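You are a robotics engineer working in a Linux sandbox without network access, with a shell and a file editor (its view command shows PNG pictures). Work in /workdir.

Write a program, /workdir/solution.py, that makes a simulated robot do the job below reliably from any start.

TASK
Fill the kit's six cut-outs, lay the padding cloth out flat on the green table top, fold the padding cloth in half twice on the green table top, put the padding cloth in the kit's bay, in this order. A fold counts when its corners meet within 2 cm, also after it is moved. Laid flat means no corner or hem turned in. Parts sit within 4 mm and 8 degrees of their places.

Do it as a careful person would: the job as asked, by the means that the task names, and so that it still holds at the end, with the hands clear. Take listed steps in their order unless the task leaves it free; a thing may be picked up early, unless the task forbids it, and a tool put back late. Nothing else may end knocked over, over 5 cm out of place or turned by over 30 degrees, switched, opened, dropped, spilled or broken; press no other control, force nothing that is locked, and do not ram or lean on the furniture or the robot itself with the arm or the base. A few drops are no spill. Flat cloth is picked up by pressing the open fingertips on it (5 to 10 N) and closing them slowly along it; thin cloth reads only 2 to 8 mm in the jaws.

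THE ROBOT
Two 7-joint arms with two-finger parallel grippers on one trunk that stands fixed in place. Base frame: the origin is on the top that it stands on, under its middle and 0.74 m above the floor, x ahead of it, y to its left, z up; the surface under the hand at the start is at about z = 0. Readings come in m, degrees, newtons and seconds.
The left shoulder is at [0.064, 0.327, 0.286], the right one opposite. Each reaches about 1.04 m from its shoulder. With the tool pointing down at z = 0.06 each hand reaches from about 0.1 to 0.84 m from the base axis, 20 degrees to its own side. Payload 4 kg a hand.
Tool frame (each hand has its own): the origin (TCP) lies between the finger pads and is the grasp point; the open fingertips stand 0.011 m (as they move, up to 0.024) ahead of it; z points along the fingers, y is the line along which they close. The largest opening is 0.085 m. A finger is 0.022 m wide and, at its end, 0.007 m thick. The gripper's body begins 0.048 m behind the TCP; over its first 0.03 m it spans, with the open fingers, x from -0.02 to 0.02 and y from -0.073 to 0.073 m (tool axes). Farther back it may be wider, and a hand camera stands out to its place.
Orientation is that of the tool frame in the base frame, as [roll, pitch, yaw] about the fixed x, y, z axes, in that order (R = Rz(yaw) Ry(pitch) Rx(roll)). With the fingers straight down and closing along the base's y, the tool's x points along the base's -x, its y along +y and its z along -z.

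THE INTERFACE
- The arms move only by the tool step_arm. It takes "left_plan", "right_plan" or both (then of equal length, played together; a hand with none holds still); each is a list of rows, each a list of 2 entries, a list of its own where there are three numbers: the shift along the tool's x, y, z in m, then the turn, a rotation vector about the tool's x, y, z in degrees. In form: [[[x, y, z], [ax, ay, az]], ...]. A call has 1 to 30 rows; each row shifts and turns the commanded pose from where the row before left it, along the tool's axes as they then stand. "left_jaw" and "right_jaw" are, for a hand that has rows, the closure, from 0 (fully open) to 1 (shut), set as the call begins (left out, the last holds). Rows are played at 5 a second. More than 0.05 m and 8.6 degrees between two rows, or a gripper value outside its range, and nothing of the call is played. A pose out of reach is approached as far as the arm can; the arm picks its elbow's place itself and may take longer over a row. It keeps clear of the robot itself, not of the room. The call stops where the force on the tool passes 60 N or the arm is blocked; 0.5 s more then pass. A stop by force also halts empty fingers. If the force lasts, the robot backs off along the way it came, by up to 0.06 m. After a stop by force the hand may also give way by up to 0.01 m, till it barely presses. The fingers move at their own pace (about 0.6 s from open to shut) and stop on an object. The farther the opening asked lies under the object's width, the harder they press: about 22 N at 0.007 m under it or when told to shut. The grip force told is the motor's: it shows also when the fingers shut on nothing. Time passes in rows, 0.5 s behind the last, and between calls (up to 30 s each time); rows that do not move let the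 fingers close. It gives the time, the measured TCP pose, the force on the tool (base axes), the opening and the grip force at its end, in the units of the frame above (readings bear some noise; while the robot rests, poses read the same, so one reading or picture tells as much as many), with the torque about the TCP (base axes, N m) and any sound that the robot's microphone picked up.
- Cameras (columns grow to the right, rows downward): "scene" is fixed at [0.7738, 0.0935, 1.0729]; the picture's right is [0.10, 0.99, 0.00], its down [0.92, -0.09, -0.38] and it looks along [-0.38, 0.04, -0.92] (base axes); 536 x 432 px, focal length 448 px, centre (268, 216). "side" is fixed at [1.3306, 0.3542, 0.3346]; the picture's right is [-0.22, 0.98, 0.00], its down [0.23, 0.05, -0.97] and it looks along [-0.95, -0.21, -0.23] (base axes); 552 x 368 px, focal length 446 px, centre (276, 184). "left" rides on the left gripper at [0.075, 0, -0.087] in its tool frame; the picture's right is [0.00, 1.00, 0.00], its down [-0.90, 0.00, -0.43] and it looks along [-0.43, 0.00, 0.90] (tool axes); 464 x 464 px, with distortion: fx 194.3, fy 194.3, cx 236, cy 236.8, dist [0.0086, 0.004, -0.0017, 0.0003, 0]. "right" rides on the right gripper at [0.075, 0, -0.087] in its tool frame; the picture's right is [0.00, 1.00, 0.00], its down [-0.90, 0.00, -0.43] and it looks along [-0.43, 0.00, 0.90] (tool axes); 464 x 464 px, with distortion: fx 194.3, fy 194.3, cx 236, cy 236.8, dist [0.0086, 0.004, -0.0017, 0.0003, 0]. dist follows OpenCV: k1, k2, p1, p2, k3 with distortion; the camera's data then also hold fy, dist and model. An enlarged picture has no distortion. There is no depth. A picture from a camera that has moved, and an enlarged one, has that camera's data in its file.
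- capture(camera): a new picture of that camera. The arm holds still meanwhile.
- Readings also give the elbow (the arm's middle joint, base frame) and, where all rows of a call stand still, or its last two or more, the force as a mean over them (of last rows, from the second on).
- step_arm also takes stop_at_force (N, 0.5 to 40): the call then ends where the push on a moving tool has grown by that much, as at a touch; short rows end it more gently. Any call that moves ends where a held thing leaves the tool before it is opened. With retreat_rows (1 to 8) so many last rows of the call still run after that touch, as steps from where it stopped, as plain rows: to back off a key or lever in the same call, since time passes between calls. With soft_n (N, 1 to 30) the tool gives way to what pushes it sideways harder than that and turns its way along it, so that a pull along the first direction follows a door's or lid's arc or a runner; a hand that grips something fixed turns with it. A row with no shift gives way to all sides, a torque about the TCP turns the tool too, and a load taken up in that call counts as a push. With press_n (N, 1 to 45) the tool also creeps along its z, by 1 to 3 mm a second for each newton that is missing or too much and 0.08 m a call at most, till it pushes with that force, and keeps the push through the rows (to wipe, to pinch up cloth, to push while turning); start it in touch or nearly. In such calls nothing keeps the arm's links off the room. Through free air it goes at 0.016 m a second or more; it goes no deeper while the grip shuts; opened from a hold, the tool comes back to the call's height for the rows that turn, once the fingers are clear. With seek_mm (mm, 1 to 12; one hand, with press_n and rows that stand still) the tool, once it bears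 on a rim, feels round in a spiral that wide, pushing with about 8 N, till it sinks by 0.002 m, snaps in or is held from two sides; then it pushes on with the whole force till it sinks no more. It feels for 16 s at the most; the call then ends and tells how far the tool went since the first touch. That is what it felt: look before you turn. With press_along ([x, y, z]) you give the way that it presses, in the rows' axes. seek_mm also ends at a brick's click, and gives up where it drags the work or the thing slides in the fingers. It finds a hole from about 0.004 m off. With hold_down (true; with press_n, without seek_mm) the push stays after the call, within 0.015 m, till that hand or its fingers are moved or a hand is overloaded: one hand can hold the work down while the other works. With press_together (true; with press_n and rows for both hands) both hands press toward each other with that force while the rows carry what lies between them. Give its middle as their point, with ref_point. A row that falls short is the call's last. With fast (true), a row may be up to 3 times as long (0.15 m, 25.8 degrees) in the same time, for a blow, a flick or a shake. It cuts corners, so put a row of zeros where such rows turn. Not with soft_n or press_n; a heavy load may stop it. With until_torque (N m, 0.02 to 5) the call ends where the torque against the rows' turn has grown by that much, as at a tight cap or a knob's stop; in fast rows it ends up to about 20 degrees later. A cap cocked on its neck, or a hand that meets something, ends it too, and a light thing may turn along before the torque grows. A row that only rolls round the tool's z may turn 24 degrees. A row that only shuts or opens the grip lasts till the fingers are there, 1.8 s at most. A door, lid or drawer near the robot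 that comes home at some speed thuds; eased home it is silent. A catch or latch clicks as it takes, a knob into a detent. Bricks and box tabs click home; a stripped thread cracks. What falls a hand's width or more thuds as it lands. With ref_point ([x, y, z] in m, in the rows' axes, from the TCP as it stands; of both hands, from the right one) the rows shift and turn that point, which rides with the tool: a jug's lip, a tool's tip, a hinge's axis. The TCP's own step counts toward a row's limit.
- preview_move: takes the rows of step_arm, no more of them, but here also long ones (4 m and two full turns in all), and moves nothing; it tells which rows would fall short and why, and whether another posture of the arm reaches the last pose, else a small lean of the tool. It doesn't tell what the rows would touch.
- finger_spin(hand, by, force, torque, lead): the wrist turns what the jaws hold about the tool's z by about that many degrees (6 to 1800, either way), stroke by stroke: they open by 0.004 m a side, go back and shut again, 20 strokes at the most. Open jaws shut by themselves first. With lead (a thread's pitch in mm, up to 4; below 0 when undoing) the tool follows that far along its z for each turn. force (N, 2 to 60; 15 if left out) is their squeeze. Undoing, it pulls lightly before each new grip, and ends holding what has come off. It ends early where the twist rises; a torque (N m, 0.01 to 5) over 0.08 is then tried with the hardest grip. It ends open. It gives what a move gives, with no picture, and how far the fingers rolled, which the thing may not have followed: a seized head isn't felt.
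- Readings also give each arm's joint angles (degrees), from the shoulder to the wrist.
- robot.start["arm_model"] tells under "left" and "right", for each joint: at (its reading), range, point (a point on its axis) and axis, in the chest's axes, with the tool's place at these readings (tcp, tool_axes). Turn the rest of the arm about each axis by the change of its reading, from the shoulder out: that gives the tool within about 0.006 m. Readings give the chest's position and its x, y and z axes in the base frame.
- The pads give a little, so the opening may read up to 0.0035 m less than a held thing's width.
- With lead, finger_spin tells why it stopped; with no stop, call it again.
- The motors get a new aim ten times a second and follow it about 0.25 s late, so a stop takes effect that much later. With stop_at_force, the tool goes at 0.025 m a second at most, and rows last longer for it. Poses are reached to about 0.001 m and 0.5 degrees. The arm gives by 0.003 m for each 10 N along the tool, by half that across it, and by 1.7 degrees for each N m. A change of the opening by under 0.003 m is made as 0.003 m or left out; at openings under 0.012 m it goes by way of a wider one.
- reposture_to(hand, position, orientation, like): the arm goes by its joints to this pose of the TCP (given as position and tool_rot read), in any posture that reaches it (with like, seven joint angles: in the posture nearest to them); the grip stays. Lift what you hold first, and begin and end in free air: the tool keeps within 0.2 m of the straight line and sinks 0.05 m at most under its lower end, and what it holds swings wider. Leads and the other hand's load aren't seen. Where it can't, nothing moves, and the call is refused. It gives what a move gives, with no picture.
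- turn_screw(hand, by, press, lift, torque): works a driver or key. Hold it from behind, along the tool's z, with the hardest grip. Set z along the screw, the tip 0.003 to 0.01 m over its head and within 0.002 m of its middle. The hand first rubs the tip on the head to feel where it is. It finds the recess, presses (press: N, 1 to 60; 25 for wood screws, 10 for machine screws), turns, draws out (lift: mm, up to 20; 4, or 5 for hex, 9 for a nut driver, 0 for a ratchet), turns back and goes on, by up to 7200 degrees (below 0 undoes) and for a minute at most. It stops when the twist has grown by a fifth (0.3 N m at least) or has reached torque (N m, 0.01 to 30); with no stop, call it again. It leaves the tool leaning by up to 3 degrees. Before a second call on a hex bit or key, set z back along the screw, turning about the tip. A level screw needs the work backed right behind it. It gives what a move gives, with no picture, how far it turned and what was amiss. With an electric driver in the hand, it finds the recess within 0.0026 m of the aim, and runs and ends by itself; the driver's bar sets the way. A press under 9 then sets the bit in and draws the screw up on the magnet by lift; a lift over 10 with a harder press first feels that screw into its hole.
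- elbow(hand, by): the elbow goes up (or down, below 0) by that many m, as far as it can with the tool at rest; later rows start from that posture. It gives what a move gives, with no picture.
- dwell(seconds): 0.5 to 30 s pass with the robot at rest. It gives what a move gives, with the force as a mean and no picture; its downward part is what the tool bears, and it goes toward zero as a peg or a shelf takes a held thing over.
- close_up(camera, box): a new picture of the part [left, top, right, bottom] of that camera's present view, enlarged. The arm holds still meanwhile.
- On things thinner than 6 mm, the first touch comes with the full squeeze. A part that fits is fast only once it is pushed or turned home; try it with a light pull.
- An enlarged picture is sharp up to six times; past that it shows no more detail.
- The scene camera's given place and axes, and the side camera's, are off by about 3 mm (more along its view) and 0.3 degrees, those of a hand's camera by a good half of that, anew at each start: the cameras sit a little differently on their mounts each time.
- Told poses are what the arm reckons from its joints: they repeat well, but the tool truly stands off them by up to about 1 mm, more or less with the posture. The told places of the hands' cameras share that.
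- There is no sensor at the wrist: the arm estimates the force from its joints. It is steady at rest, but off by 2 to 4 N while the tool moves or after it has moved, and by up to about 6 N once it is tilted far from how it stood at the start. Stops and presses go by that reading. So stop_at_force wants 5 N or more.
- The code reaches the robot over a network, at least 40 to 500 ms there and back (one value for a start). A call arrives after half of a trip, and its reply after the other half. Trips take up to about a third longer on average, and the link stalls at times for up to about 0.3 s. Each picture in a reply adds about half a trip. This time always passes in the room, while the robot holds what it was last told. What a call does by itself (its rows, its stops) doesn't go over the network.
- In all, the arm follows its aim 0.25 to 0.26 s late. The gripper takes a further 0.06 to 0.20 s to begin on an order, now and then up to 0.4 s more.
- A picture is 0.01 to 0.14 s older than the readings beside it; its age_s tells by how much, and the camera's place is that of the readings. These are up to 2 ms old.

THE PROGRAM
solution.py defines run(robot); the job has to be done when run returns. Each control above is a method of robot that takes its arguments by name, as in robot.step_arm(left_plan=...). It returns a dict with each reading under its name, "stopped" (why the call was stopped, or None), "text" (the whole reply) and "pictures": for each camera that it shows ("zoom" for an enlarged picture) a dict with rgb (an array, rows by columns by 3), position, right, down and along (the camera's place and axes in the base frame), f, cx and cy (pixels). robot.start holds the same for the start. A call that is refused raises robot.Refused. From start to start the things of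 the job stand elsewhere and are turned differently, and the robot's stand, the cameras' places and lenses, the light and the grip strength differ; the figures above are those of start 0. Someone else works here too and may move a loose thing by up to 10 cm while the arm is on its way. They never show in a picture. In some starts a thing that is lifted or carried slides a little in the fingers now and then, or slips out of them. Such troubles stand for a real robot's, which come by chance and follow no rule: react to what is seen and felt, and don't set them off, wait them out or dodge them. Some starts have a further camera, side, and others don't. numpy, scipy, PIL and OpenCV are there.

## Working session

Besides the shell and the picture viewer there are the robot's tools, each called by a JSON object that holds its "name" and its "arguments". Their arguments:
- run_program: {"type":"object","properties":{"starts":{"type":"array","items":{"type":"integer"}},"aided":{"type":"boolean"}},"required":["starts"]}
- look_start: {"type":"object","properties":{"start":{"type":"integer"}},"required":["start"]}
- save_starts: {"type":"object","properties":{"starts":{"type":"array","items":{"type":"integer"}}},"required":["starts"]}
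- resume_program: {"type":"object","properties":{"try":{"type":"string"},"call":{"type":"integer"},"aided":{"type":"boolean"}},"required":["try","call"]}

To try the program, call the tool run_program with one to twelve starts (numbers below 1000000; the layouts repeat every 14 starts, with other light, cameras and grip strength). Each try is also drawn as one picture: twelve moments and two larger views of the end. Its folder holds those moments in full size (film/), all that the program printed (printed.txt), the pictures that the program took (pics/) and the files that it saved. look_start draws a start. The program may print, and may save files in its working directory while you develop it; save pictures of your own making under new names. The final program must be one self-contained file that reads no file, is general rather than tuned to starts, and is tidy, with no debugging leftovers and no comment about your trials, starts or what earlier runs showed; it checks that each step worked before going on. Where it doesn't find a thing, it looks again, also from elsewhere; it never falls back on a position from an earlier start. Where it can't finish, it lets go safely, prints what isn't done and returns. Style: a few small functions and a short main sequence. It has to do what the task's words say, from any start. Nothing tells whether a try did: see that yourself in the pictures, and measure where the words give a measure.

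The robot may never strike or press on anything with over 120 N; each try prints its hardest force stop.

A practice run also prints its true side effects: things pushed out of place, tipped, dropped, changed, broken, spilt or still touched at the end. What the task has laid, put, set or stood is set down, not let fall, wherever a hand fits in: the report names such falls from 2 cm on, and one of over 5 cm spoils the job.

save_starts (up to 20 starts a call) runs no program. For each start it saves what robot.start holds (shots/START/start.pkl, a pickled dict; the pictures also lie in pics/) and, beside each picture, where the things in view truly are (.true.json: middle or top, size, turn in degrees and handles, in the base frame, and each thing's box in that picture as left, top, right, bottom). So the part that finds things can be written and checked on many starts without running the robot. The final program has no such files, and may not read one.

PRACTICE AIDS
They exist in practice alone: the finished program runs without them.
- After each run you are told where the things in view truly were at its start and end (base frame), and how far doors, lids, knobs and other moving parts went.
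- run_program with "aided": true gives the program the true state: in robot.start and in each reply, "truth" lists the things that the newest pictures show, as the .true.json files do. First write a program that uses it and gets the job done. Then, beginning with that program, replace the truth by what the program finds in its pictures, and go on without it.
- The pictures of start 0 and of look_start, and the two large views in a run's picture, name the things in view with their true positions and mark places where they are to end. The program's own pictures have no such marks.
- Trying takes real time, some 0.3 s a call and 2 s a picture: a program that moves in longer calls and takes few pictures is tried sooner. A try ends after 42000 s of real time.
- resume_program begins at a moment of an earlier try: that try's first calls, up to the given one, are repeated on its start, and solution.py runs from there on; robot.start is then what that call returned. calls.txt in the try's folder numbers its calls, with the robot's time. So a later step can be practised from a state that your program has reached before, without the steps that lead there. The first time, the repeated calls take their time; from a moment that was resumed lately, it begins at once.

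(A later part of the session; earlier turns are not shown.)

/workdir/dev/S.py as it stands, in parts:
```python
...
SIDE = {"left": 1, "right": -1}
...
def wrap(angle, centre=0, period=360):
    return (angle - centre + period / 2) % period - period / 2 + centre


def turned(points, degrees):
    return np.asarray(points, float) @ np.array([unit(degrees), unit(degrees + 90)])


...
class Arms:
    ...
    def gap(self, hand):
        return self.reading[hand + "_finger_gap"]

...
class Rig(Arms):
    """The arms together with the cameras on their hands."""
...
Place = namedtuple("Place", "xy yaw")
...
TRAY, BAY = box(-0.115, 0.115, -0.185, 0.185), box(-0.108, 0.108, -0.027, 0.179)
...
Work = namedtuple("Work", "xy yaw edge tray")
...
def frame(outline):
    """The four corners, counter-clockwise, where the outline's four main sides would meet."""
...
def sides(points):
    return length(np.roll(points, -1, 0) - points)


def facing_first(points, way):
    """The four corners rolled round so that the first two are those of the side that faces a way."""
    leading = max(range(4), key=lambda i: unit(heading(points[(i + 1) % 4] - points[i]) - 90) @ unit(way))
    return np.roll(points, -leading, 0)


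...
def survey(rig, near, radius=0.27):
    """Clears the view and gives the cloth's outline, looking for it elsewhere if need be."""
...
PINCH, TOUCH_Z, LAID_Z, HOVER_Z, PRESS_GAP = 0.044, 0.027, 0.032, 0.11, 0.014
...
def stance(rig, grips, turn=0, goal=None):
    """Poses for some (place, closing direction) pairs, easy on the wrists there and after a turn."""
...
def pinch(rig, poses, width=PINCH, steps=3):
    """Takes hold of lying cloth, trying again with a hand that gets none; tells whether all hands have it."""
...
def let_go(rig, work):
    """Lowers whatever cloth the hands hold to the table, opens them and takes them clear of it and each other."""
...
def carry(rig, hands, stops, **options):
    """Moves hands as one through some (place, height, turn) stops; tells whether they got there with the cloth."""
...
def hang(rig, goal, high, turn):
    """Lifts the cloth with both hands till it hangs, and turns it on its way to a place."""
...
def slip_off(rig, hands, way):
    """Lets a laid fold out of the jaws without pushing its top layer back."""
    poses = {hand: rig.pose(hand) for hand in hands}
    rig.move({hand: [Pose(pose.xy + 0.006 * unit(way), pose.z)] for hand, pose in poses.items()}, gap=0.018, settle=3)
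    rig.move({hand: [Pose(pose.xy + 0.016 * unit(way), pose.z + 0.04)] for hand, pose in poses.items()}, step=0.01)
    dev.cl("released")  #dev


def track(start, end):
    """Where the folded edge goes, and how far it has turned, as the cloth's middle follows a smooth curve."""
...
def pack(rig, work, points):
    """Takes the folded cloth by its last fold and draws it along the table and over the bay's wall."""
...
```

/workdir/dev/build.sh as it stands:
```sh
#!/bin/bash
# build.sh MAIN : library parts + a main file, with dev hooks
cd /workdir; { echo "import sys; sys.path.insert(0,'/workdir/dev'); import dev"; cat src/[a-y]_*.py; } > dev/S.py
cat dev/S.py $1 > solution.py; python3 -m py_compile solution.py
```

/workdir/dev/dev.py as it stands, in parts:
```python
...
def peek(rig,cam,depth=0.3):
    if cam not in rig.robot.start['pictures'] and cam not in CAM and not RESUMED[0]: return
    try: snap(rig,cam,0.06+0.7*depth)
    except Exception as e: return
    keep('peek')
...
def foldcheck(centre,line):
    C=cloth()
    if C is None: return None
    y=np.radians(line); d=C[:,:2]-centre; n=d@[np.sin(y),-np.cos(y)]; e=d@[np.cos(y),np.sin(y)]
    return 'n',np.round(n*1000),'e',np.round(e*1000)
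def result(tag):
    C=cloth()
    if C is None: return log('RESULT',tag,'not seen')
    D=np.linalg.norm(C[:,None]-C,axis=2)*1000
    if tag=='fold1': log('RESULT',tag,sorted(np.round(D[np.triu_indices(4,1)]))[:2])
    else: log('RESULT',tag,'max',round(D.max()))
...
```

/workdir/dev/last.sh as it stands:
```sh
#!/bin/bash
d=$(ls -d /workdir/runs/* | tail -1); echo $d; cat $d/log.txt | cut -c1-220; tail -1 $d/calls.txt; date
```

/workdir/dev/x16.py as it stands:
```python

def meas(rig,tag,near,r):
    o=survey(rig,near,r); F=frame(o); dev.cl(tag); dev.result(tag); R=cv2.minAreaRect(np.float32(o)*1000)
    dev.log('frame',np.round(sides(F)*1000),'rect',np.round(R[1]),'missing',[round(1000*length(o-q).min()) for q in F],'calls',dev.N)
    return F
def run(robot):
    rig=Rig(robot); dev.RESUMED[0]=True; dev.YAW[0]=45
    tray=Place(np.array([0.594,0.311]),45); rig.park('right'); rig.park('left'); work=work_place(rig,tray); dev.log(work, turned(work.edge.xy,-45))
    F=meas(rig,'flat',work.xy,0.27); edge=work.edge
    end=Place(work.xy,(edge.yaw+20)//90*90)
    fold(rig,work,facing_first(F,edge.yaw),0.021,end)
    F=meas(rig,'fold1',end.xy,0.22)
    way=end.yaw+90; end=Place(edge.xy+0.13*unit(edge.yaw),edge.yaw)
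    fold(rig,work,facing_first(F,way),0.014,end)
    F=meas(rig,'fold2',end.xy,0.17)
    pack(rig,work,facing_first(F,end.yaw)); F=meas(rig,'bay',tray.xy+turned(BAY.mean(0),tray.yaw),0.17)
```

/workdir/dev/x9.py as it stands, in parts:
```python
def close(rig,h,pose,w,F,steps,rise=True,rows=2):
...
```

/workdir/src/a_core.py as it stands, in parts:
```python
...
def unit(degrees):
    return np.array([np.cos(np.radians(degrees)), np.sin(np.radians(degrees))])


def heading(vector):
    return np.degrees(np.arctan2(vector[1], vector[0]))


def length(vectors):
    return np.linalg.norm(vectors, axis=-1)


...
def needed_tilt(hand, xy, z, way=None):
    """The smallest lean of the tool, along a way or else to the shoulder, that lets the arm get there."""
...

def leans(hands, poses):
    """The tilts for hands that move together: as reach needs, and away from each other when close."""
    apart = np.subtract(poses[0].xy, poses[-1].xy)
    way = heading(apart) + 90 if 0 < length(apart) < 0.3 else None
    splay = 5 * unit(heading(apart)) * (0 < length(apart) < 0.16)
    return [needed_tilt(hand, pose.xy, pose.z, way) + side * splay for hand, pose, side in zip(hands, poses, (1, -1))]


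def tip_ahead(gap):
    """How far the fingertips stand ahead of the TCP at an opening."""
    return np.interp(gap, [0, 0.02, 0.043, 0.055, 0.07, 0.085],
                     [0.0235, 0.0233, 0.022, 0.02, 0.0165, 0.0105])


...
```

```bash
cd /workdir; cat dev/dev.py; cat dev/vw.py; ls runs | tail -30; nproc
```

```text
import numpy as np, pickle, time, cv2
truth=None; T0=time.time(); arms=None; N=[0]; last=None
np.set_printoptions(precision=4,suppress=True,linewidth=200)
def fmt(a):
    if isinstance(a,(float,np.floating)): return '%.4g'%a
    if isinstance(a,(tuple,list)): return '['+' '.join(map(fmt,a))+']'
    if isinstance(a,dict): return '{'+' '.join(f'{k}:{fmt(v)}' for k,v in a.items())+'}'
    return str(a)
def log(*a):
    with open('log.txt','a') as f: print('%5.0f'%(arms.reading['time'] if arms else 0),*map(fmt,a),file=f)
def called(a,control,reply):
    global truth,arms,last
    arms=a; N[0]+=1
    if 'truth' in reply: truth=reply['truth']
    if control in('close_up','capture'): last=list(reply['pictures'].values())[0]
    if reply['stopped'] and 'as was asked' not in reply['stopped']: log('   stopped:',reply['stopped'][:200])
def things(name): return [t for t in truth or [] if t['name']==name]
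def keep(tag,**k):
    r={x:v for x,v in arms.reading.items() if x not in('pictures','text','truth')}
    with open('data.pkl','ab') as f: pickle.dump(dict(tag=tag,pic=last,truth=truth,reading=r,**k),f)
def load(d):
    L=[]
    with open(d+'/data.pkl','rb') as f:
        while True:
            try: L.append(pickle.load(f))
            except EOFError: return L
def save(name,rgb): cv2.imwrite(name,np.clip(rgb,0,255).astype(np.uint8)[...,::-1] if rgb.ndim==3 else np.clip(rgb,0,255).astype(np.uint8))
def short(a,paths):
    for h,p in paths.items():
        q=a.pose(h); e=np.linalg.norm(np.hstack(q)[:3]-np.hstack(p[-1][:2]))
        if e>0.0135: log('   short',h,e,np.hstack(p[-1][:2]),p[-1].yaw,'at',np.hstack(q),a.reading[h+'_joint angles'])
PARTS=('lashing coil','small cam buckle','edge guard')
def nearest(xy):
    L=[t for t in truth or [] if t['name'] in PARTS]
    if not L: return None
    t=min(L,key=lambda t:np.linalg.norm(np.array(t['centre'][:2])-xy)); return t['centre'],t['yaw'],t['tilt']
def inhand(rig,h):
    p=rig.pose(h); t=nearest(p.xy)
    if t is None: return None
    d=np.array(t[0][:2])-p.xy; y=np.radians(p.yaw); return np.round(1000*np.array([d@[np.cos(y),np.sin(y)],d@[-np.sin(y),np.cos(y)],p.z-t[0][2]]),1),t[2]
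def cloth():
    t=things('padding cloth'); return np.array(t[0]['own_corners']) if t else None
YAW=[45]
def cl(tag=''):
    t=things('padding cloth')
    if not t: log('  #',tag,'not in view'); return None
    t=t[0]; C=np.array(t['own_corners']); y=np.radians(YAW[0]); U=np.c_[C[:,:2]@[np.cos(y),np.sin(y)],C[:,:2]@[-np.sin(y),np.cos(y)],C[:,2]]
    d=lambda i,j:int(round(1000*np.linalg.norm(C[i]-C[j])))
    log('  #',tag,' '.join('(%d %d %d)'%tuple(np.round(p*1000)) for p in U),'open',t['lies_open'],'top',t['top_z'],'sides',[d(i,(i+1)%4) for i in range(4)],'diag',[d(0,2),d(1,3)]); return C
def snap(rig,cam='scene',rad=0.24,c=None):
    p=rig.call('capture',camera=cam)['pictures'][cam] if cam not in CAM else CAM[cam]; CAM[cam]=p
    if c is None:
        t=things('padding cloth'); c=t[0]['centre'] if t else [0.33,0.04,0]
    d=np.array(c)-p['position']; z=d@p['along']; u=p['cx']+p['f']*(d@p['right'])/z; v=p['cy']+p['f']*(d@p['down'])/z; k=p['f']*rad/z; H,W=p['rgb'].shape[:2]
    rig.call('close_up',camera=cam,box=[float(np.clip(x,0,n)) for x,n in((u-k,W),(v-k,H),(u+k,W),(v+k,H))])
CAM={}
def uv(u,v): y=np.radians(YAW[0]); return u*np.array([np.cos(y),np.sin(y)])+v*np.array([-np.sin(y),np.cos(y)])
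LASTC=[None]
def which(xy):
    C=cloth()
    if C is None: return None
    d=np.linalg.norm(C[:,:2]-xy,axis=1); return 'c%d@%dmm'%(d.argmin(),d.min()*1000)
TRIES=7
def peek(rig,cam,depth=0.3):
    if cam not in rig.robot.start['pictures'] and cam not in CAM and not RESUMED[0]: return
    try: snap(rig,cam,0.06+0.7*depth)
    except Exception as e: return
    keep('peek')
RESUMED=[False]
def foldcheck(centre,line):
    C=cloth()
    if C is None: return None
    y=np.radians(line); d=C[:,:2]-centre; n=d@[np.sin(y),-np.cos(y)]; e=d@[np.cos(y),np.sin(y)]
    return 'n',np.round(n*1000),'e',np.round(e*1000)
def result(tag):
    C=cloth()
    if C is None: return log('RESULT',tag,'not seen')
    D=np.linalg.norm(C[:,None]-C,axis=2)*1000
    if tag=='fold1': log('RESULT',tag,sorted(np.round(D[np.triu_indices(4,1)]))[:2])
    else: log('RESULT',tag,'max',round(D.max()))
def variant():
    import os
    p='/workdir/dev/counter'; n=int(open(p).read()); open(p,'w').write(str(n+1)); return n
# vw.py COLS SIZE [tags] run...   montage of kept cloth views
import sys; sys.path.insert(0,'/workdir/dev')
from S import *
import glob,os
def tile(r,size,name):
    if r['tag']=='peek':
        im=np.asarray(r['pic']['rgb']); h,w=im.shape[:2]; k=size/max(h,w); o=np.zeros((size,size,3),np.uint8); im=cv2.resize(im,(int(w*k),int(h*k)),interpolation=cv2.INTER_AREA); o[:im.shape[0],:im.shape[1]]=im
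    else:
        p=Picture(r['pic']); c=r['c']; half=r['half']
        if r.get('outline') is not None and os.environ.get('FIT','1')=='1':
            c=middle(r['outline']); half=length(r['outline']-c).max()+0.025
        g=np.dstack(np.meshgrid(np.arange(size),np.arange(size)))*(2*half/size)-half
        xy=c+np.dstack([g[...,1],g[...,0]])   # x down, y right
        o=np.exp(np.nan_to_num(p.colours(raised(xy,r.get('z',0.002)),0.4))); o=np.clip(o*215/np.percentile(o[...,0],97),0,255).astype(np.uint8).copy()
        px=lambda q:tuple(np.round((np.array(q[:2])-c+half)[::-1]*size/2/half).astype(int).tolist())
        if r.get('outline') is not None and os.environ.get('OUT','1')=='1':
            for q in r['outline'][::4]: cv2.circle(o,px(q),0,(0,0,255),-1)
            for k in corners(r['outline']): cv2.circle(o,px(k.tip),2,(0,255,255),-1)
        for t in r['truth'] or []:
            if t['name']=='padding cloth':
                for i,q in enumerate(t['own_corners']): cv2.circle(o,px(q),1,(255,0,0),-1); cv2.putText(o,str(i),px(q),0,0.4,(255,0,0),1)
    cv2.putText(o,'%s t%d'%(name,r['reading']['time']),(2,11),0,0.4,(255,255,255),1); return o
cols,size,tags=int(sys.argv[1]),int(sys.argv[2]),sys.argv[3].split(',')
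T=[]
for a in sys.argv[4:]:
    a,_,sl=a.partition('@')
    for d in sorted(glob.glob('/workdir/runs/'+a),key=lambda d:(d.split('_start')[0],int(d.split('start')[-1]))):
        L=[r for r in dev.load(d) if r['tag'] in tags]
        if sl: L=eval('L[%s]'%sl); L=L if isinstance(L,list) else [L]
        T+=[tile(r,size,d.split('start')[-1]) for r in L]
        if os.environ.get('ROW'): T+=[T[0]*0]*(-len(T)%cols)
T+=[T[0]*0]*(-len(T)%cols)
dev.save('/workdir/dev/m1.png',np.vstack([np.hstack(T[i:i+cols]) for i in range(0,len(T),cols)]))
060_start10
060_start12
060_start13
060_start2
060_start3
060_start4
060_start5
060_start6
060_start7
060_start9
061_start0
062_start0
063_start0
063_start1
063_start10
063_start12
063_start13
063_start2
063_start3
063_start4
063_start5
063_start7
063_start8
063_start9
064_start12
065_start12
066_start12
067_start12
068_start12
069_start12
2
```

```bash
cd /workdir; python3 - <<'E'
import re
p='src/a_core.py'; s=open(p).read()
old=s[s.index('def leans('):s.index('def tip_ahead')]
new='''def leans(hands, poses):
    """The tilts for hands that move together: as reach needs, the left one away from the right when they are close."""
    apart = np.subtract(poses[0].xy, poses[-1].xy)
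    way = heading(apart) + 90 if 0 < length(apart) < 0.3 else None
    splay = 11 * unit(heading(apart)) * (0 < length(apart) < 0.16)
    return [needed_tilt(hand, pose.xy, pose.z, way) + side * splay * (hand == "left")
            for hand, pose, side in zip(hands, poses, (1, -1))]


'''
s=s.replace(old,new); open(p,'w').write(s)
p='dev/x16.py'; s=open(p).read()
s=s.replace("0.014,end","0.018,end").replace("0.13*unit","0.15*unit"); open(p,'w').write(s)
E
grep -n tip_ahead src/*.py; dev/build.sh dev/x16.py; grep -vE "preview" runs/068_start12/log.txt | cut -c1-230
```

```text
src/a_core.py:110:def tip_ahead(gap):
  890 [[0.3461 0.079 ] 45 [[ 0.4843 -0.1228] 135] [[0.594 0.311] 45]] [ 0.2556 -0.4293]
  901   # flat (464 -352 3) (151 -351 8) (153 -39 13) (465 -42 10) open 0.98 top 0.013 sides [313 312 311 310] diag [441 440]
  901 RESULT flat max 441
  901 frame [314. 316. 317. 314.] rect [320. 319.] missing [3 1 3 1] calls [12]
  901 fold at [0.3575 0.0761] 45.21 -0.2085 [n [ 154.  151. -161. -157.] e [ 157. -156. -153.  158.]]
  916   pressed [[left 0.0227 8.5 [-0.002   0.2828]] [right 0.0229 6.7 [-0.1409 -0.1419]]]
  931   pinched [[left 0.0029 3.5 0.0257 [0.4562 0.1729] 225.3] [right 0.0024 22.5 0.0261 [ 0.2617 -0.02  ] 224.8]]
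  931   # pinched (465 -339 2) (151 -334 8) (154 -58 12) (467 -63 10) open 0.89 top 0.017 sides [314 277 313 276] diag [419 417]
  937   gaps [0.0029 0.0024]
  937   # hang (412 -473 32) (99 -455 33) (103 -430 37) (410 -454 30) open 0.1 top 0.189 sides [314 26 308 19] diag [312 311]
  949   # laid (363 -346 10) (144 -122 11) (142 -115 1) (361 -345 5) open 0.49 top 0.024 sides [313 12 317 5] diag [319 311]
  952   # released (363 -345 9) (144 -123 11) (142 -115 1) (361 -345 5) open 0.51 top 0.013 sides [312 13 317 5] diag [319 310]
  972   # fold1 (363 -345 9) (144 -123 11) (142 -115 1) (361 -345 5) open 0.51 top 0.013 sides [312 13 317 5] diag [319 310]
  972 RESULT fold1 [5 13]
  972 frame [158. 313. 161. 321.] rect [163. 321.] missing [3 0 1 4] calls [43]
  972 fold at [0.3465 0.0872] 89.64 -44.64 [n [ 155. -157. -164.  153.] e [-73. -73. -69. -75.]]
  987   pressed [[left 0.0232 9.5 [0.0084 4.8   ]] [right 0.0243 7.7 [-0.344  -4.9971]]]
 1003   pinched [[left 0.0035 22.4 0.0265 [0.3462 0.1525] 269.7] [right 0.0048 6.7 0.0274 [0.3473 0.0223] 269.6]]
 1003   # pinched (347 -336 9) (159 -136 11) (156 -122 1) (347 -336 5) open 0.47 top 0.02 sides [274 18 286 4] diag [287 274]
 1010   gaps [0.0035 0.0024]
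 1010   # hang (184 -477 32) (186 -445 35) (247 -471 -10) (233 -472 0) open 0.09 top 0.189 sides [32 81 17 59] diag [76 65]
 1018   # laid (181 -368 1) (182 -358 1) (243 -405 9) (229 -399 5) open 0.27 top 0.028 sides [10 77 15 57] diag [72 62]
 1021   # released (181 -366 3) (182 -356 1) (243 -403 9) (230 -397 5) open 0.29 top 0.027 sides [10 77 15 58] diag [73 62]
 1040   # fold2 (181 -366 3) (182 -356 1) (243 -403 9) (230 -397 5) open 0.29 top 0.027 sides [10 77 15 58] diag [73 62]
 1040 RESULT fold2 max 77
 1040 frame [182. 172. 157. 176.] rect [179. 197.] missing [19 15 1 12] calls [74]
 1049   pressed [[left 0.023 7.1 [-0.4447  0.5498]]]
 1061   pinched [[left 0.002 22.7 0.0259 [0.3348 0.0264] 227.3]]
 1061   # pinched (179 -353 3) (180 -346 1) (239 -395 9) (226 -387 4) open 0.27 top 0.028 sides [7 77 15 59] diag [73 62]
 1071   # in (571 -45 8) (568 -50 5) (528 -109 28) (533 -96 16) open 0.28 top 0.031 sides [7 75 18 64] diag [80 59]
 1074   # released (572 -45 8) (569 -50 5) (528 -108 26) (535 -96 14) open 0.29 top 0.031 sides [7 74 18 64] diag [79 58]
 1083   # bay (572 -45 8) (569 -50 5) (528 -108 26) (535 -96 14) open 0.29 top 0.031 sides [7 74 18 64] diag [79 58]
 1083 RESULT bay max 79
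 1083 frame [154. 183. 189. 172.] rect [207. 183.] missing [1 11 29 12] calls [98]
```

{"name": "resume_program", "arguments": {"try": "063_start12", "call": 460, "aided": true}}

```text
start 12: the program ran to its end; ended at 1080 s after 98 calls; force stops 0; side effects: none; picture: runs/070_start12/film.png
truly, at the start (base frame, m): lashing coil middle [0.582, 0.028, 0.013], turned 34.0 degrees; small cam buckle middle [0.339, 0.238, 0.01], turned -117.0 degrees; edge guard middle [0.484, 0.169, 0.018], turned 58.0 degrees; lashing coil middle [0.416, 0.09, 0.013], turned 34.0 degrees; small cam buckle middle [0.384, -0.038, 0.01], turned 72.0 degrees; edge guard middle [0.272, 0.083, 0.018], turned -133.0 degrees; padding cloth middle [0.203, -0.084, 0.022], its own corners [[0.136, -0.167, 0.007], [0.233, -0.132, 0.001], [0.299, -0.092, 0.001], [0.157, -0.015, 0.001]], 21% lying open; green table top top [0.276, 0.163, 0.0], turned 45.0 degrees; kit's bay top [0.54, 0.365, 0.004], turned 45.0 degrees; leaflet middle [0.383, 0.561, 0.133], turned 41.0 degrees; kit tray middle [0.594, 0.311, 0.012], turned 45.0 degrees
truly, at the end (base frame, m): lashing coil middle [0.647, 0.165, 0.029], turned 19.0 degrees; small cam buckle middle [0.698, 0.216, 0.026], turned 45.0 degrees; edge guard middle [0.746, 0.264, 0.034], turned 45.0 degrees; lashing coil middle [0.598, 0.214, 0.029], turned 19.0 degrees; small cam buckle middle [0.649, 0.265, 0.026], turned 45.0 degrees; edge guard middle [0.697, 0.311, 0.034], turned 45.0 degrees; padding cloth middle [0.541, 0.35, 0.011], its own corners [[0.436, 0.381, 0.007], [0.438, 0.371, 0.005], [0.448, 0.299, 0.022], [0.444, 0.304, 0.021]], 30% lying open; green table top top [0.276, 0.163, 0.0],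 turned 45.0 degrees; kit's bay top [0.54, 0.365, 0.004], turned 45.0 degrees; leaflet middle [0.383, 0.561, 0.133], turned 41.0 degrees; kit tray middle [0.594, 0.311, 0.012], turned 45.0 degrees
```

```bash
cd /workdir; dev/last.sh | grep -v preview; python3 dev/vw.py 4 330 cloth,peek '070_start12'
```

```text
/workdir/runs/070_start12
  890 [[0.3461 0.079 ] 45 [[ 0.4843 -0.1228] 135] [[0.594 0.311] 45]] [ 0.2556 -0.4293]
  901   # flat (464 -352 3) (151 -351 8) (153 -39 13) (465 -42 10) open 0.98 top 0.013 sides [313 312 311 310] diag [441 440]
  901 RESULT flat max 441
  901 frame [314. 316. 316. 314.] rect [321. 319.] missing [2 1 3 1] calls [12]
  901 fold at [0.3576 0.0762] 45.21 -0.2072 [n [ 154.  151. -161. -157.] e [ 157. -156. -153.  158.]]
  915   pressed [[left 0.0225 9 [-0.3537  0.0701]] [right 0.0228 8.7 [-0.2823 -0.1424]]]
  930   pinched [[left 0.0024 23.2 0.0257 [0.4546 0.1726] 225.1] [right 0.0035 3.5 0.0258 [ 0.2618 -0.0192] 225.3]]
  930   # pinched (464 -337 3) (151 -333 8) (152 -60 12) (466 -62 10) open 0.88 top 0.017 sides [313 273 314 275] diag [417 416]
  936   gaps [0.0024 0.0033]
  936   # hang (412 -477 34) (99 -457 33) (103 -435 40) (410 -453 34) open 0.08 top 0.19 sides [314 23 308 25] diag [313 311]
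  948   # laid (368 -346 11) (145 -128 11) (144 -120 1) (366 -345 5) open 0.49 top 0.023 sides [312 13 316 6] diag [318 310]
  951   # released (368 -346 10) (146 -127 11) (144 -119 1) (366 -346 5) open 0.51 top 0.016 sides [312 13 317 5] diag [319 310]
  971   # fold1 (368 -346 10) (146 -127 11) (144 -119 1) (366 -346 5) open 0.51 top 0.016 sides [312 13 317 5] diag [319 310]
  971 RESULT fold1 [5 13]
  971 frame [158. 318. 161. 320.] rect [325. 162.] missing [3 1 1 3] calls [43]
  971 fold at [0.3493 0.0886] 90.27 -45.27 [n [ 155. -157. -164.  153.] e [-74. -75. -70. -75.]]
  987   pressed [[left 0.024 5.2 [-0.6851 11.5951]] [right 0.0242 7.4 [-0.0948 -1.5003]]]
  999   pinched [[left 0.0048 22.8 0.0269 [0.3502 0.1509] 270.5] [right 0.0024 22.8 0.027 [0.3504 0.0251] 270.1]]
  999   # pinched (354 -338 10) (164 -136 12) (162 -117 1) (361 -339 5) open 0.47 top 0.021 sides [277 22 298 9] diag [293 283]
 1005   gaps [0.0035 0.0024]
 1005   # hang (170 -465 40) (175 -446 43) (233 -416 1) (245 -463 -10) open 0.1 top 0.194 sides [20 78 50 91] diag [90 90]
 1013   # laid (168 -335 2) (173 -330 1) (234 -381 4) (231 -385 5) open 0.28 top 0.028 sides [7 80 5 80] diag [80 80]
 1017   # released (168 -335 2) (173 -330 1) (235 -382 4) (231 -385 5) open 0.29 top 0.028 sides [7 81 5 80] diag [81 80]
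 1037   # fold2 (168 -335 2) (173 -330 1) (235 -382 4) (231 -385 5) open 0.29 top 0.028 sides [7 81 5 80] diag [81 80]
 1037 RESULT fold2 max 81
 1037 frame [196. 157. 156. 195.] rect [186. 203.] missing [36 1 8 3] calls [74]
 1046   pressed [[left 0.0223 7.1 [-0.6847  0.4595]]]
 1057   pinched [[left 0.002 23.2 0.0259 [0.3167 0.0419] 222.1]]
 1057   # pinched (168 -314 4) (171 -320 1) (231 -370 5) (227 -370 5) open 0.28 top 0.026 sides [7 78 4 81] diag [84 75]
 1067   # in (578 -39 7) (572 -47 5) (528 -105 22) (529 -99 21) open 0.29 top 0.03 sides [10 75 6 79] diag [84 69]
 1071   # released (578 -39 7) (572 -47 5) (528 -105 22) (529 -99 21) open 0.3 top 0.03 sides [10 75 6 79] diag [84 69]
 1080   # bay (578 -39 7) (572 -47 5) (528 -105 22) (529 -99 21) open 0.3 top 0.03 sides [10 75 6 79] diag [84 69]
 1080 RESULT bay max 84
 1080 frame [156. 156. 200. 201.] rect [207. 188.] missing [2 7 4 35] calls [98]
558 1080.1 s close_up
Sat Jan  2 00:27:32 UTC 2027
```

View /workdir/dev/m1.png

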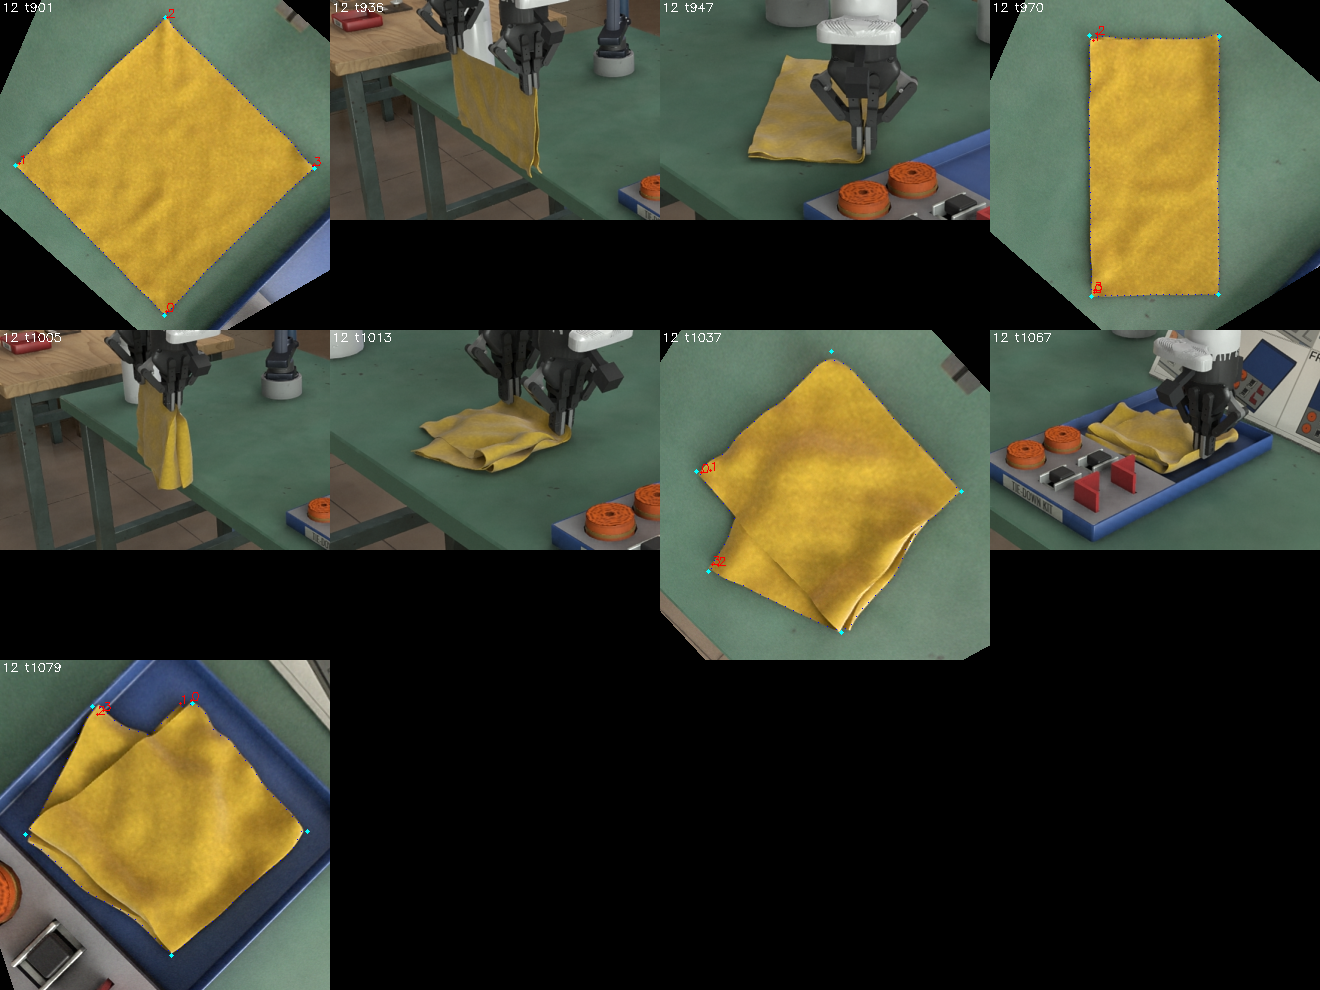

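```bash
cd /workdir; cat > dev/x18.py <<'E'

def meas(rig,tag,near,r):
    o=survey(rig,near,r); F=frame(o); dev.cl(tag); dev.result(tag); R=cv2.minAreaRect(np.float32(o)*1000)
    dev.log('frame',np.round(sides(F)*1000),'rect',np.round(R[1]),'missing',[round(1000*length(o-q).min()) for q in F],'calls',dev.N)
    return F
def fold2(rig, work, points, insets, end, width, steps):
    a, b, c, d = points
    centre, edge = points.mean(0), work.edge
    line = wrap(heading(b + c - a - d), edge.yaw - 45, 180)
    turn, beyond = edge.yaw - 90 - line, edge.xy - 0.03 * unit(edge.yaw)
    poses = stance(rig, {hand: (centre + SIDE[hand] * (length(b + c - a - d) / 4 - inset) * unit(line), line + 90) for hand, inset in insets.items()}, turn, edge.xy)
    dev.log("fold at", centre, line, turn, dev.foldcheck(centre, line))  #dev
    stops = [(beyond, 0.05, 0)] + [(xy, 0.05, by) for xy, by in track(edge, end)]
    stops[-1] = stops[-1][0], LAID_Z, stops[-1][2]
    hands=list(insets)
    if pinch(rig, poses, width, steps):
        if len(hands)==2: ok=hang(rig, beyond, 0.2, turn)
        else:
            c0=rig.pose(hands[0]).xy
            ok=carry(rig,hands,[(c0,0.1,0),(c0+(beyond-c0)*0.2,0.2,0),(beyond,0.2,turn)],step=0.02,settle=4); dev.log(rig.gap(hands[0])); dev.cl('hang'); dev.peek(rig,'side',0.2)
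        if ok and carry(rig, hands, stops, step=0.015, settle=1):
            dev.cl("laid"); dev.peek(rig, "side", 0.12)  #dev
            slip_off(rig, hands, end.yaw)
    let_go(rig, work)
def run(robot):
    rig=Rig(robot); dev.RESUMED[0]=True; dev.YAW[0]=45
    tray=Place(np.array([0.594,0.311]),45); edge=Place(np.array([0.4843,-0.1228]),135); work=Work(np.array([0.3461,0.079]),45,edge,tray)
    F=meas(rig,'fold1',work.xy,0.22)
    end=Place(edge.xy+0.15*unit(edge.yaw),edge.yaw)
    fold2(rig,work,facing_first(F,180),INSETS,end,WIDTH,STEPS)
    F=meas(rig,'fold2',end.xy,0.17)
    if PACK: pack(rig,work,facing_first(F,end.yaw)); F=meas(rig,'bay',tray.xy+turned(BAY.mean(0),tray.yaw),0.17)
E
cat > dev/bv.sh <<'E'
#!/bin/bash
# bv.sh MAIN "assignments"
cd /workdir; (cat $1; echo "$2") > dev/_v.py; dev/build.sh dev/_v.py
E
chmod +x dev/bv.sh; sed -n 500,506p runs/070_start12/calls.txt; dev/bv.sh dev/x18.py "INSETS={'left':0.018,'right':0.022}; WIDTH=0.066; STEPS=8; PACK=1"
```

```text
500 964.9 s step_arm
501 967.3 s step_arm
502 970.8 s step_arm
503 971.0 s close_up
504 972.1 s step_arm
505 976.2 s step_arm
506 977.1 s step_arm
```

{"name": "resume_program", "arguments": {"try": "070_start12", "call": 503, "aided": true}}

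```text
start 12: the program ran to its end; ended at 1101 s after 66 calls; force stops 0; side effects: none; picture: runs/071_start12/film.png
truly, at the start (base frame, m): lashing coil middle [0.582, 0.028, 0.013], turned 34.0 degrees; small cam buckle middle [0.339, 0.238, 0.01], turned -117.0 degrees; edge guard middle [0.484, 0.169, 0.018], turned 58.0 degrees; lashing coil middle [0.416, 0.09, 0.013], turned 34.0 degrees; small cam buckle middle [0.384, -0.038, 0.01], turned 72.0 degrees; edge guard middle [0.272, 0.083, 0.018], turned -133.0 degrees; padding cloth middle [0.203, -0.084, 0.022], its own corners [[0.136, -0.167, 0.007], [0.233, -0.132, 0.001], [0.299, -0.092, 0.001], [0.157, -0.015, 0.001]], 21% lying open; green table top top [0.276, 0.163, 0.0], turned 45.0 degrees; kit's bay top [0.54, 0.365, 0.004], turned 45.0 degrees; leaflet middle [0.383, 0.561, 0.133], turned 41.0 degrees; kit tray middle [0.594, 0.311, 0.012], turned 45.0 degrees
truly, at the end (base frame, m): lashing coil middle [0.647, 0.165, 0.029], turned 19.0 degrees; small cam buckle middle [0.698, 0.216, 0.026], turned 45.0 degrees; edge guard middle [0.746, 0.264, 0.034], turned 45.0 degrees; lashing coil middle [0.598, 0.214, 0.029], turned 19.0 degrees; small cam buckle middle [0.649, 0.265, 0.026], turned 45.0 degrees; edge guard middle [0.697, 0.311, 0.034], turned 45.0 degrees; padding cloth middle [0.541, 0.356, 0.011], its own corners [[0.45, 0.418, 0.006], [0.437, 0.38, 0.005], [0.47, 0.256, 0.046], [0.447, 0.301, 0.015]], 31% lying open; green table top top [0.276, 0.163, 0.0], turned 45.0 degrees; kit's bay top [0.54, 0.365, 0.004], turned 45.0 degrees; leaflet middle [0.383, 0.561, 0.133], turned 41.0 degrees; kit tray middle [0.594, 0.311, 0.012], turned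 45.0 degrees
```

```bash
cd /workdir; dev/last.sh | grep -v preview; dev/bv.sh dev/x18.py "INSETS={'left':0.085}; WIDTH=0.06; STEPS=7; PACK=0"
```

```text
/workdir/runs/071_start12
  980   # fold1 (368 -346 10) (146 -127 11) (144 -119 1) (366 -346 5) open 0.51 top 0.016 sides [312 13 317 5] diag [319 310]
  980 RESULT fold1 [5 13]
  980 frame [158. 317. 162. 319.] rect [325. 162.] missing [2 1 1 2] calls [6]
  980 fold at [0.3493 0.0885] 90.35 -45.35 [n [ 155. -157. -164.  153.] e [-74. -75. -70. -75.]]
  997   pressed [[left 0.0199 5.3 [-0.0023 11.8004]] [right 0.021 7.4 [-0.1971 -1.7003]]]
 1018   pinched [[left 0.0073 10.2 0.0273 [0.3486 0.1523] 270.7] [right 0.0121 21.8 0.028 [0.3506 0.0275] 270.3]]
 1018   # pinched (353 -327 10) (169 -136 12) (164 -124 1) (351 -327 5) open 0.44 top 0.023 sides [265 17 276 5] diag [277 264]
 1024   gaps [0.0068 0.0121]
 1024   # hang (172 -462 58) (193 -435 40) (280 -402 1) (257 -459 0) open 0.1 top 0.199 sides [39 101 62 103] diag [136 79]
 1033   # laid (174 -324 1) (195 -338 1) (325 -396 11) (267 -384 6) open 0.3 top 0.028 sides [25 143 60 111] diag [168 85]
 1036   # released (173 -322 1) (194 -336 1) (323 -395 10) (265 -383 6) open 0.32 top 0.031 sides [25 142 59 110] diag [167 85]
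 1057   # fold2 (173 -322 1) (194 -336 1) (323 -395 10) (265 -383 6) open 0.32 top 0.031 sides [25 142 59 110] diag [167 85]
 1057 RESULT fold2 max 167
 1057 frame [226. 163. 141. 209.] rect [199. 219.] missing [33 7 3 1] calls [40]
 1066   pressed [[left 0.0221 7 [-0.4621  0.6606]]]
 1076   pinched [[left 0.0024 22.9 0.026 [0.3154 0.0426] 222]]
 1076   # pinched (170 -305 1) (191 -320 1) (318 -383 11) (262 -369 6) open 0.29 top 0.034 sides [25 143 59 112] diag [168 86]
 1086   # in (610 -23 6) (573 -40 5) (511 -153 50) (528 -105 26) open 0.3 top 0.05 sides [40 137 57 118] diag [169 82]
 1090   # released (614 -23 6) (578 -40 5) (513 -151 46) (529 -103 15) open 0.31 top 0.046 sides [40 135 59 117] diag [168 80]
 1100   # bay (614 -23 6) (578 -40 5) (513 -151 46) (529 -103 15) open 0.31 top 0.046 sides [40 135 59 117] diag [168 80]
 1100 RESULT bay max 168
 1100 frame [248. 149. 127. 225.] rect [222. 200.] missing [45 7 2 2] calls [66]
569 1100.5 s close_up
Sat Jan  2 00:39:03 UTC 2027
```

{"name": "resume_program", "arguments": {"try": "070_start12", "call": 503, "aided": true}}

```text
start 12: the program ran to its end; ended at 1035 s after 34 calls; force stops 0; side effects: none; picture: runs/072_start12/film.png
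truly, at the start (base frame, m): lashing coil middle [0.582, 0.028, 0.013], turned 34.0 degrees; small cam buckle middle [0.339, 0.238, 0.01], turned -117.0 degrees; edge guard middle [0.484, 0.169, 0.018], turned 58.0 degrees; lashing coil middle [0.416, 0.09, 0.013], turned 34.0 degrees; small cam buckle middle [0.384, -0.038, 0.01], turned 72.0 degrees; edge guard middle [0.272, 0.083, 0.018], turned -133.0 degrees; padding cloth middle [0.203, -0.084, 0.022], its own corners [[0.136, -0.167, 0.007], [0.233, -0.132, 0.001], [0.299, -0.092, 0.001], [0.157, -0.015, 0.001]], 21% lying open; green table top top [0.276, 0.163, 0.0], turned 45.0 degrees; kit's bay top [0.54, 0.365, 0.004], turned 45.0 degrees; leaflet middle [0.383, 0.561, 0.133], turned 41.0 degrees; kit tray middle [0.594, 0.311, 0.012], turned 45.0 degrees
truly, at the end (base frame, m): lashing coil middle [0.647, 0.165, 0.029], turned 19.0 degrees; small cam buckle middle [0.698, 0.216, 0.026], turned 45.0 degrees; edge guard middle [0.746, 0.264, 0.034], turned 45.0 degrees; lashing coil middle [0.598, 0.214, 0.029], turned 19.0 degrees; small cam buckle middle [0.649, 0.265, 0.026], turned 45.0 degrees; edge guard middle [0.697, 0.311, 0.034], turned 45.0 degrees; padding cloth middle [0.375, -0.003, 0.006], its own corners [[0.348, -0.103, 0.002], [0.384, -0.104, 0.001], [0.397, -0.118, 0.007], [0.371, -0.101, 0.007]], 28% lying open; green table top top [0.276, 0.163, 0.0], turned 45.0 degrees; kit's bay top [0.54, 0.365, 0.004], turned 45.0 degrees
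```

```bash
cd /workdir; dev/last.sh | grep -v preview; ROW=1 python3 dev/vw.py 5 280 cloth,peek '07[12]_start12@1:'
```

```text
/workdir/runs/072_start12
  980   # fold1 (368 -346 10) (146 -127 11) (144 -119 1) (366 -346 5) open 0.51 top 0.016 sides [312 13 317 5] diag [319 310]
  980 RESULT fold1 [5 13]
  980 frame [158. 317. 162. 319.] rect [325. 162.] missing [2 1 1 3] calls [6]
  980 fold at [0.3493 0.0885] 90.37 -45.37 [n [ 155. -157. -164.  153.] e [-74. -75. -69. -75.]]
  989   pressed [[left 0.0205 9.6 [-0. -0.]]]
 1003   pinched [[left 0.0035 22.7 0.0259 [0.3497 0.0834] 90]]
 1003   # pinched (342 -327 10) (163 -158 9) (153 -134 1) (340 -327 5) open 0.43 top 0.029 sides [246 27 269 5] diag [270 245]
 1009 0.0035
 1009   # hang (168 -458 68) (208 -431 36) (197 -451 13) (202 -453 44) open 0.08 top 0.2 sides [58 32 31 41] diag [62 24]
 1017   # laid (173 -321 3) (198 -345 1) (197 -364 7) (190 -334 7) open 0.26 top 0.042 sides [35 20 31 23] diag [50 14]
 1021   # released (173 -319 2) (198 -345 1) (197 -364 7) (191 -334 7) open 0.28 top 0.032 sides [36 20 31 24] diag [51 15]
 1035   # fold2 (173 -319 2) (198 -345 1) (197 -364 7) (191 -334 7) open 0.28 top 0.032 sides [36 20 31 24] diag [51 15]
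 1035 RESULT fold2 max 51
 1035 frame [162. 160. 190. 173.] rect [175. 189.] missing [5 1 7 23] calls [34]
537 1035.3 s close_up
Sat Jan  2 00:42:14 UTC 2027
```

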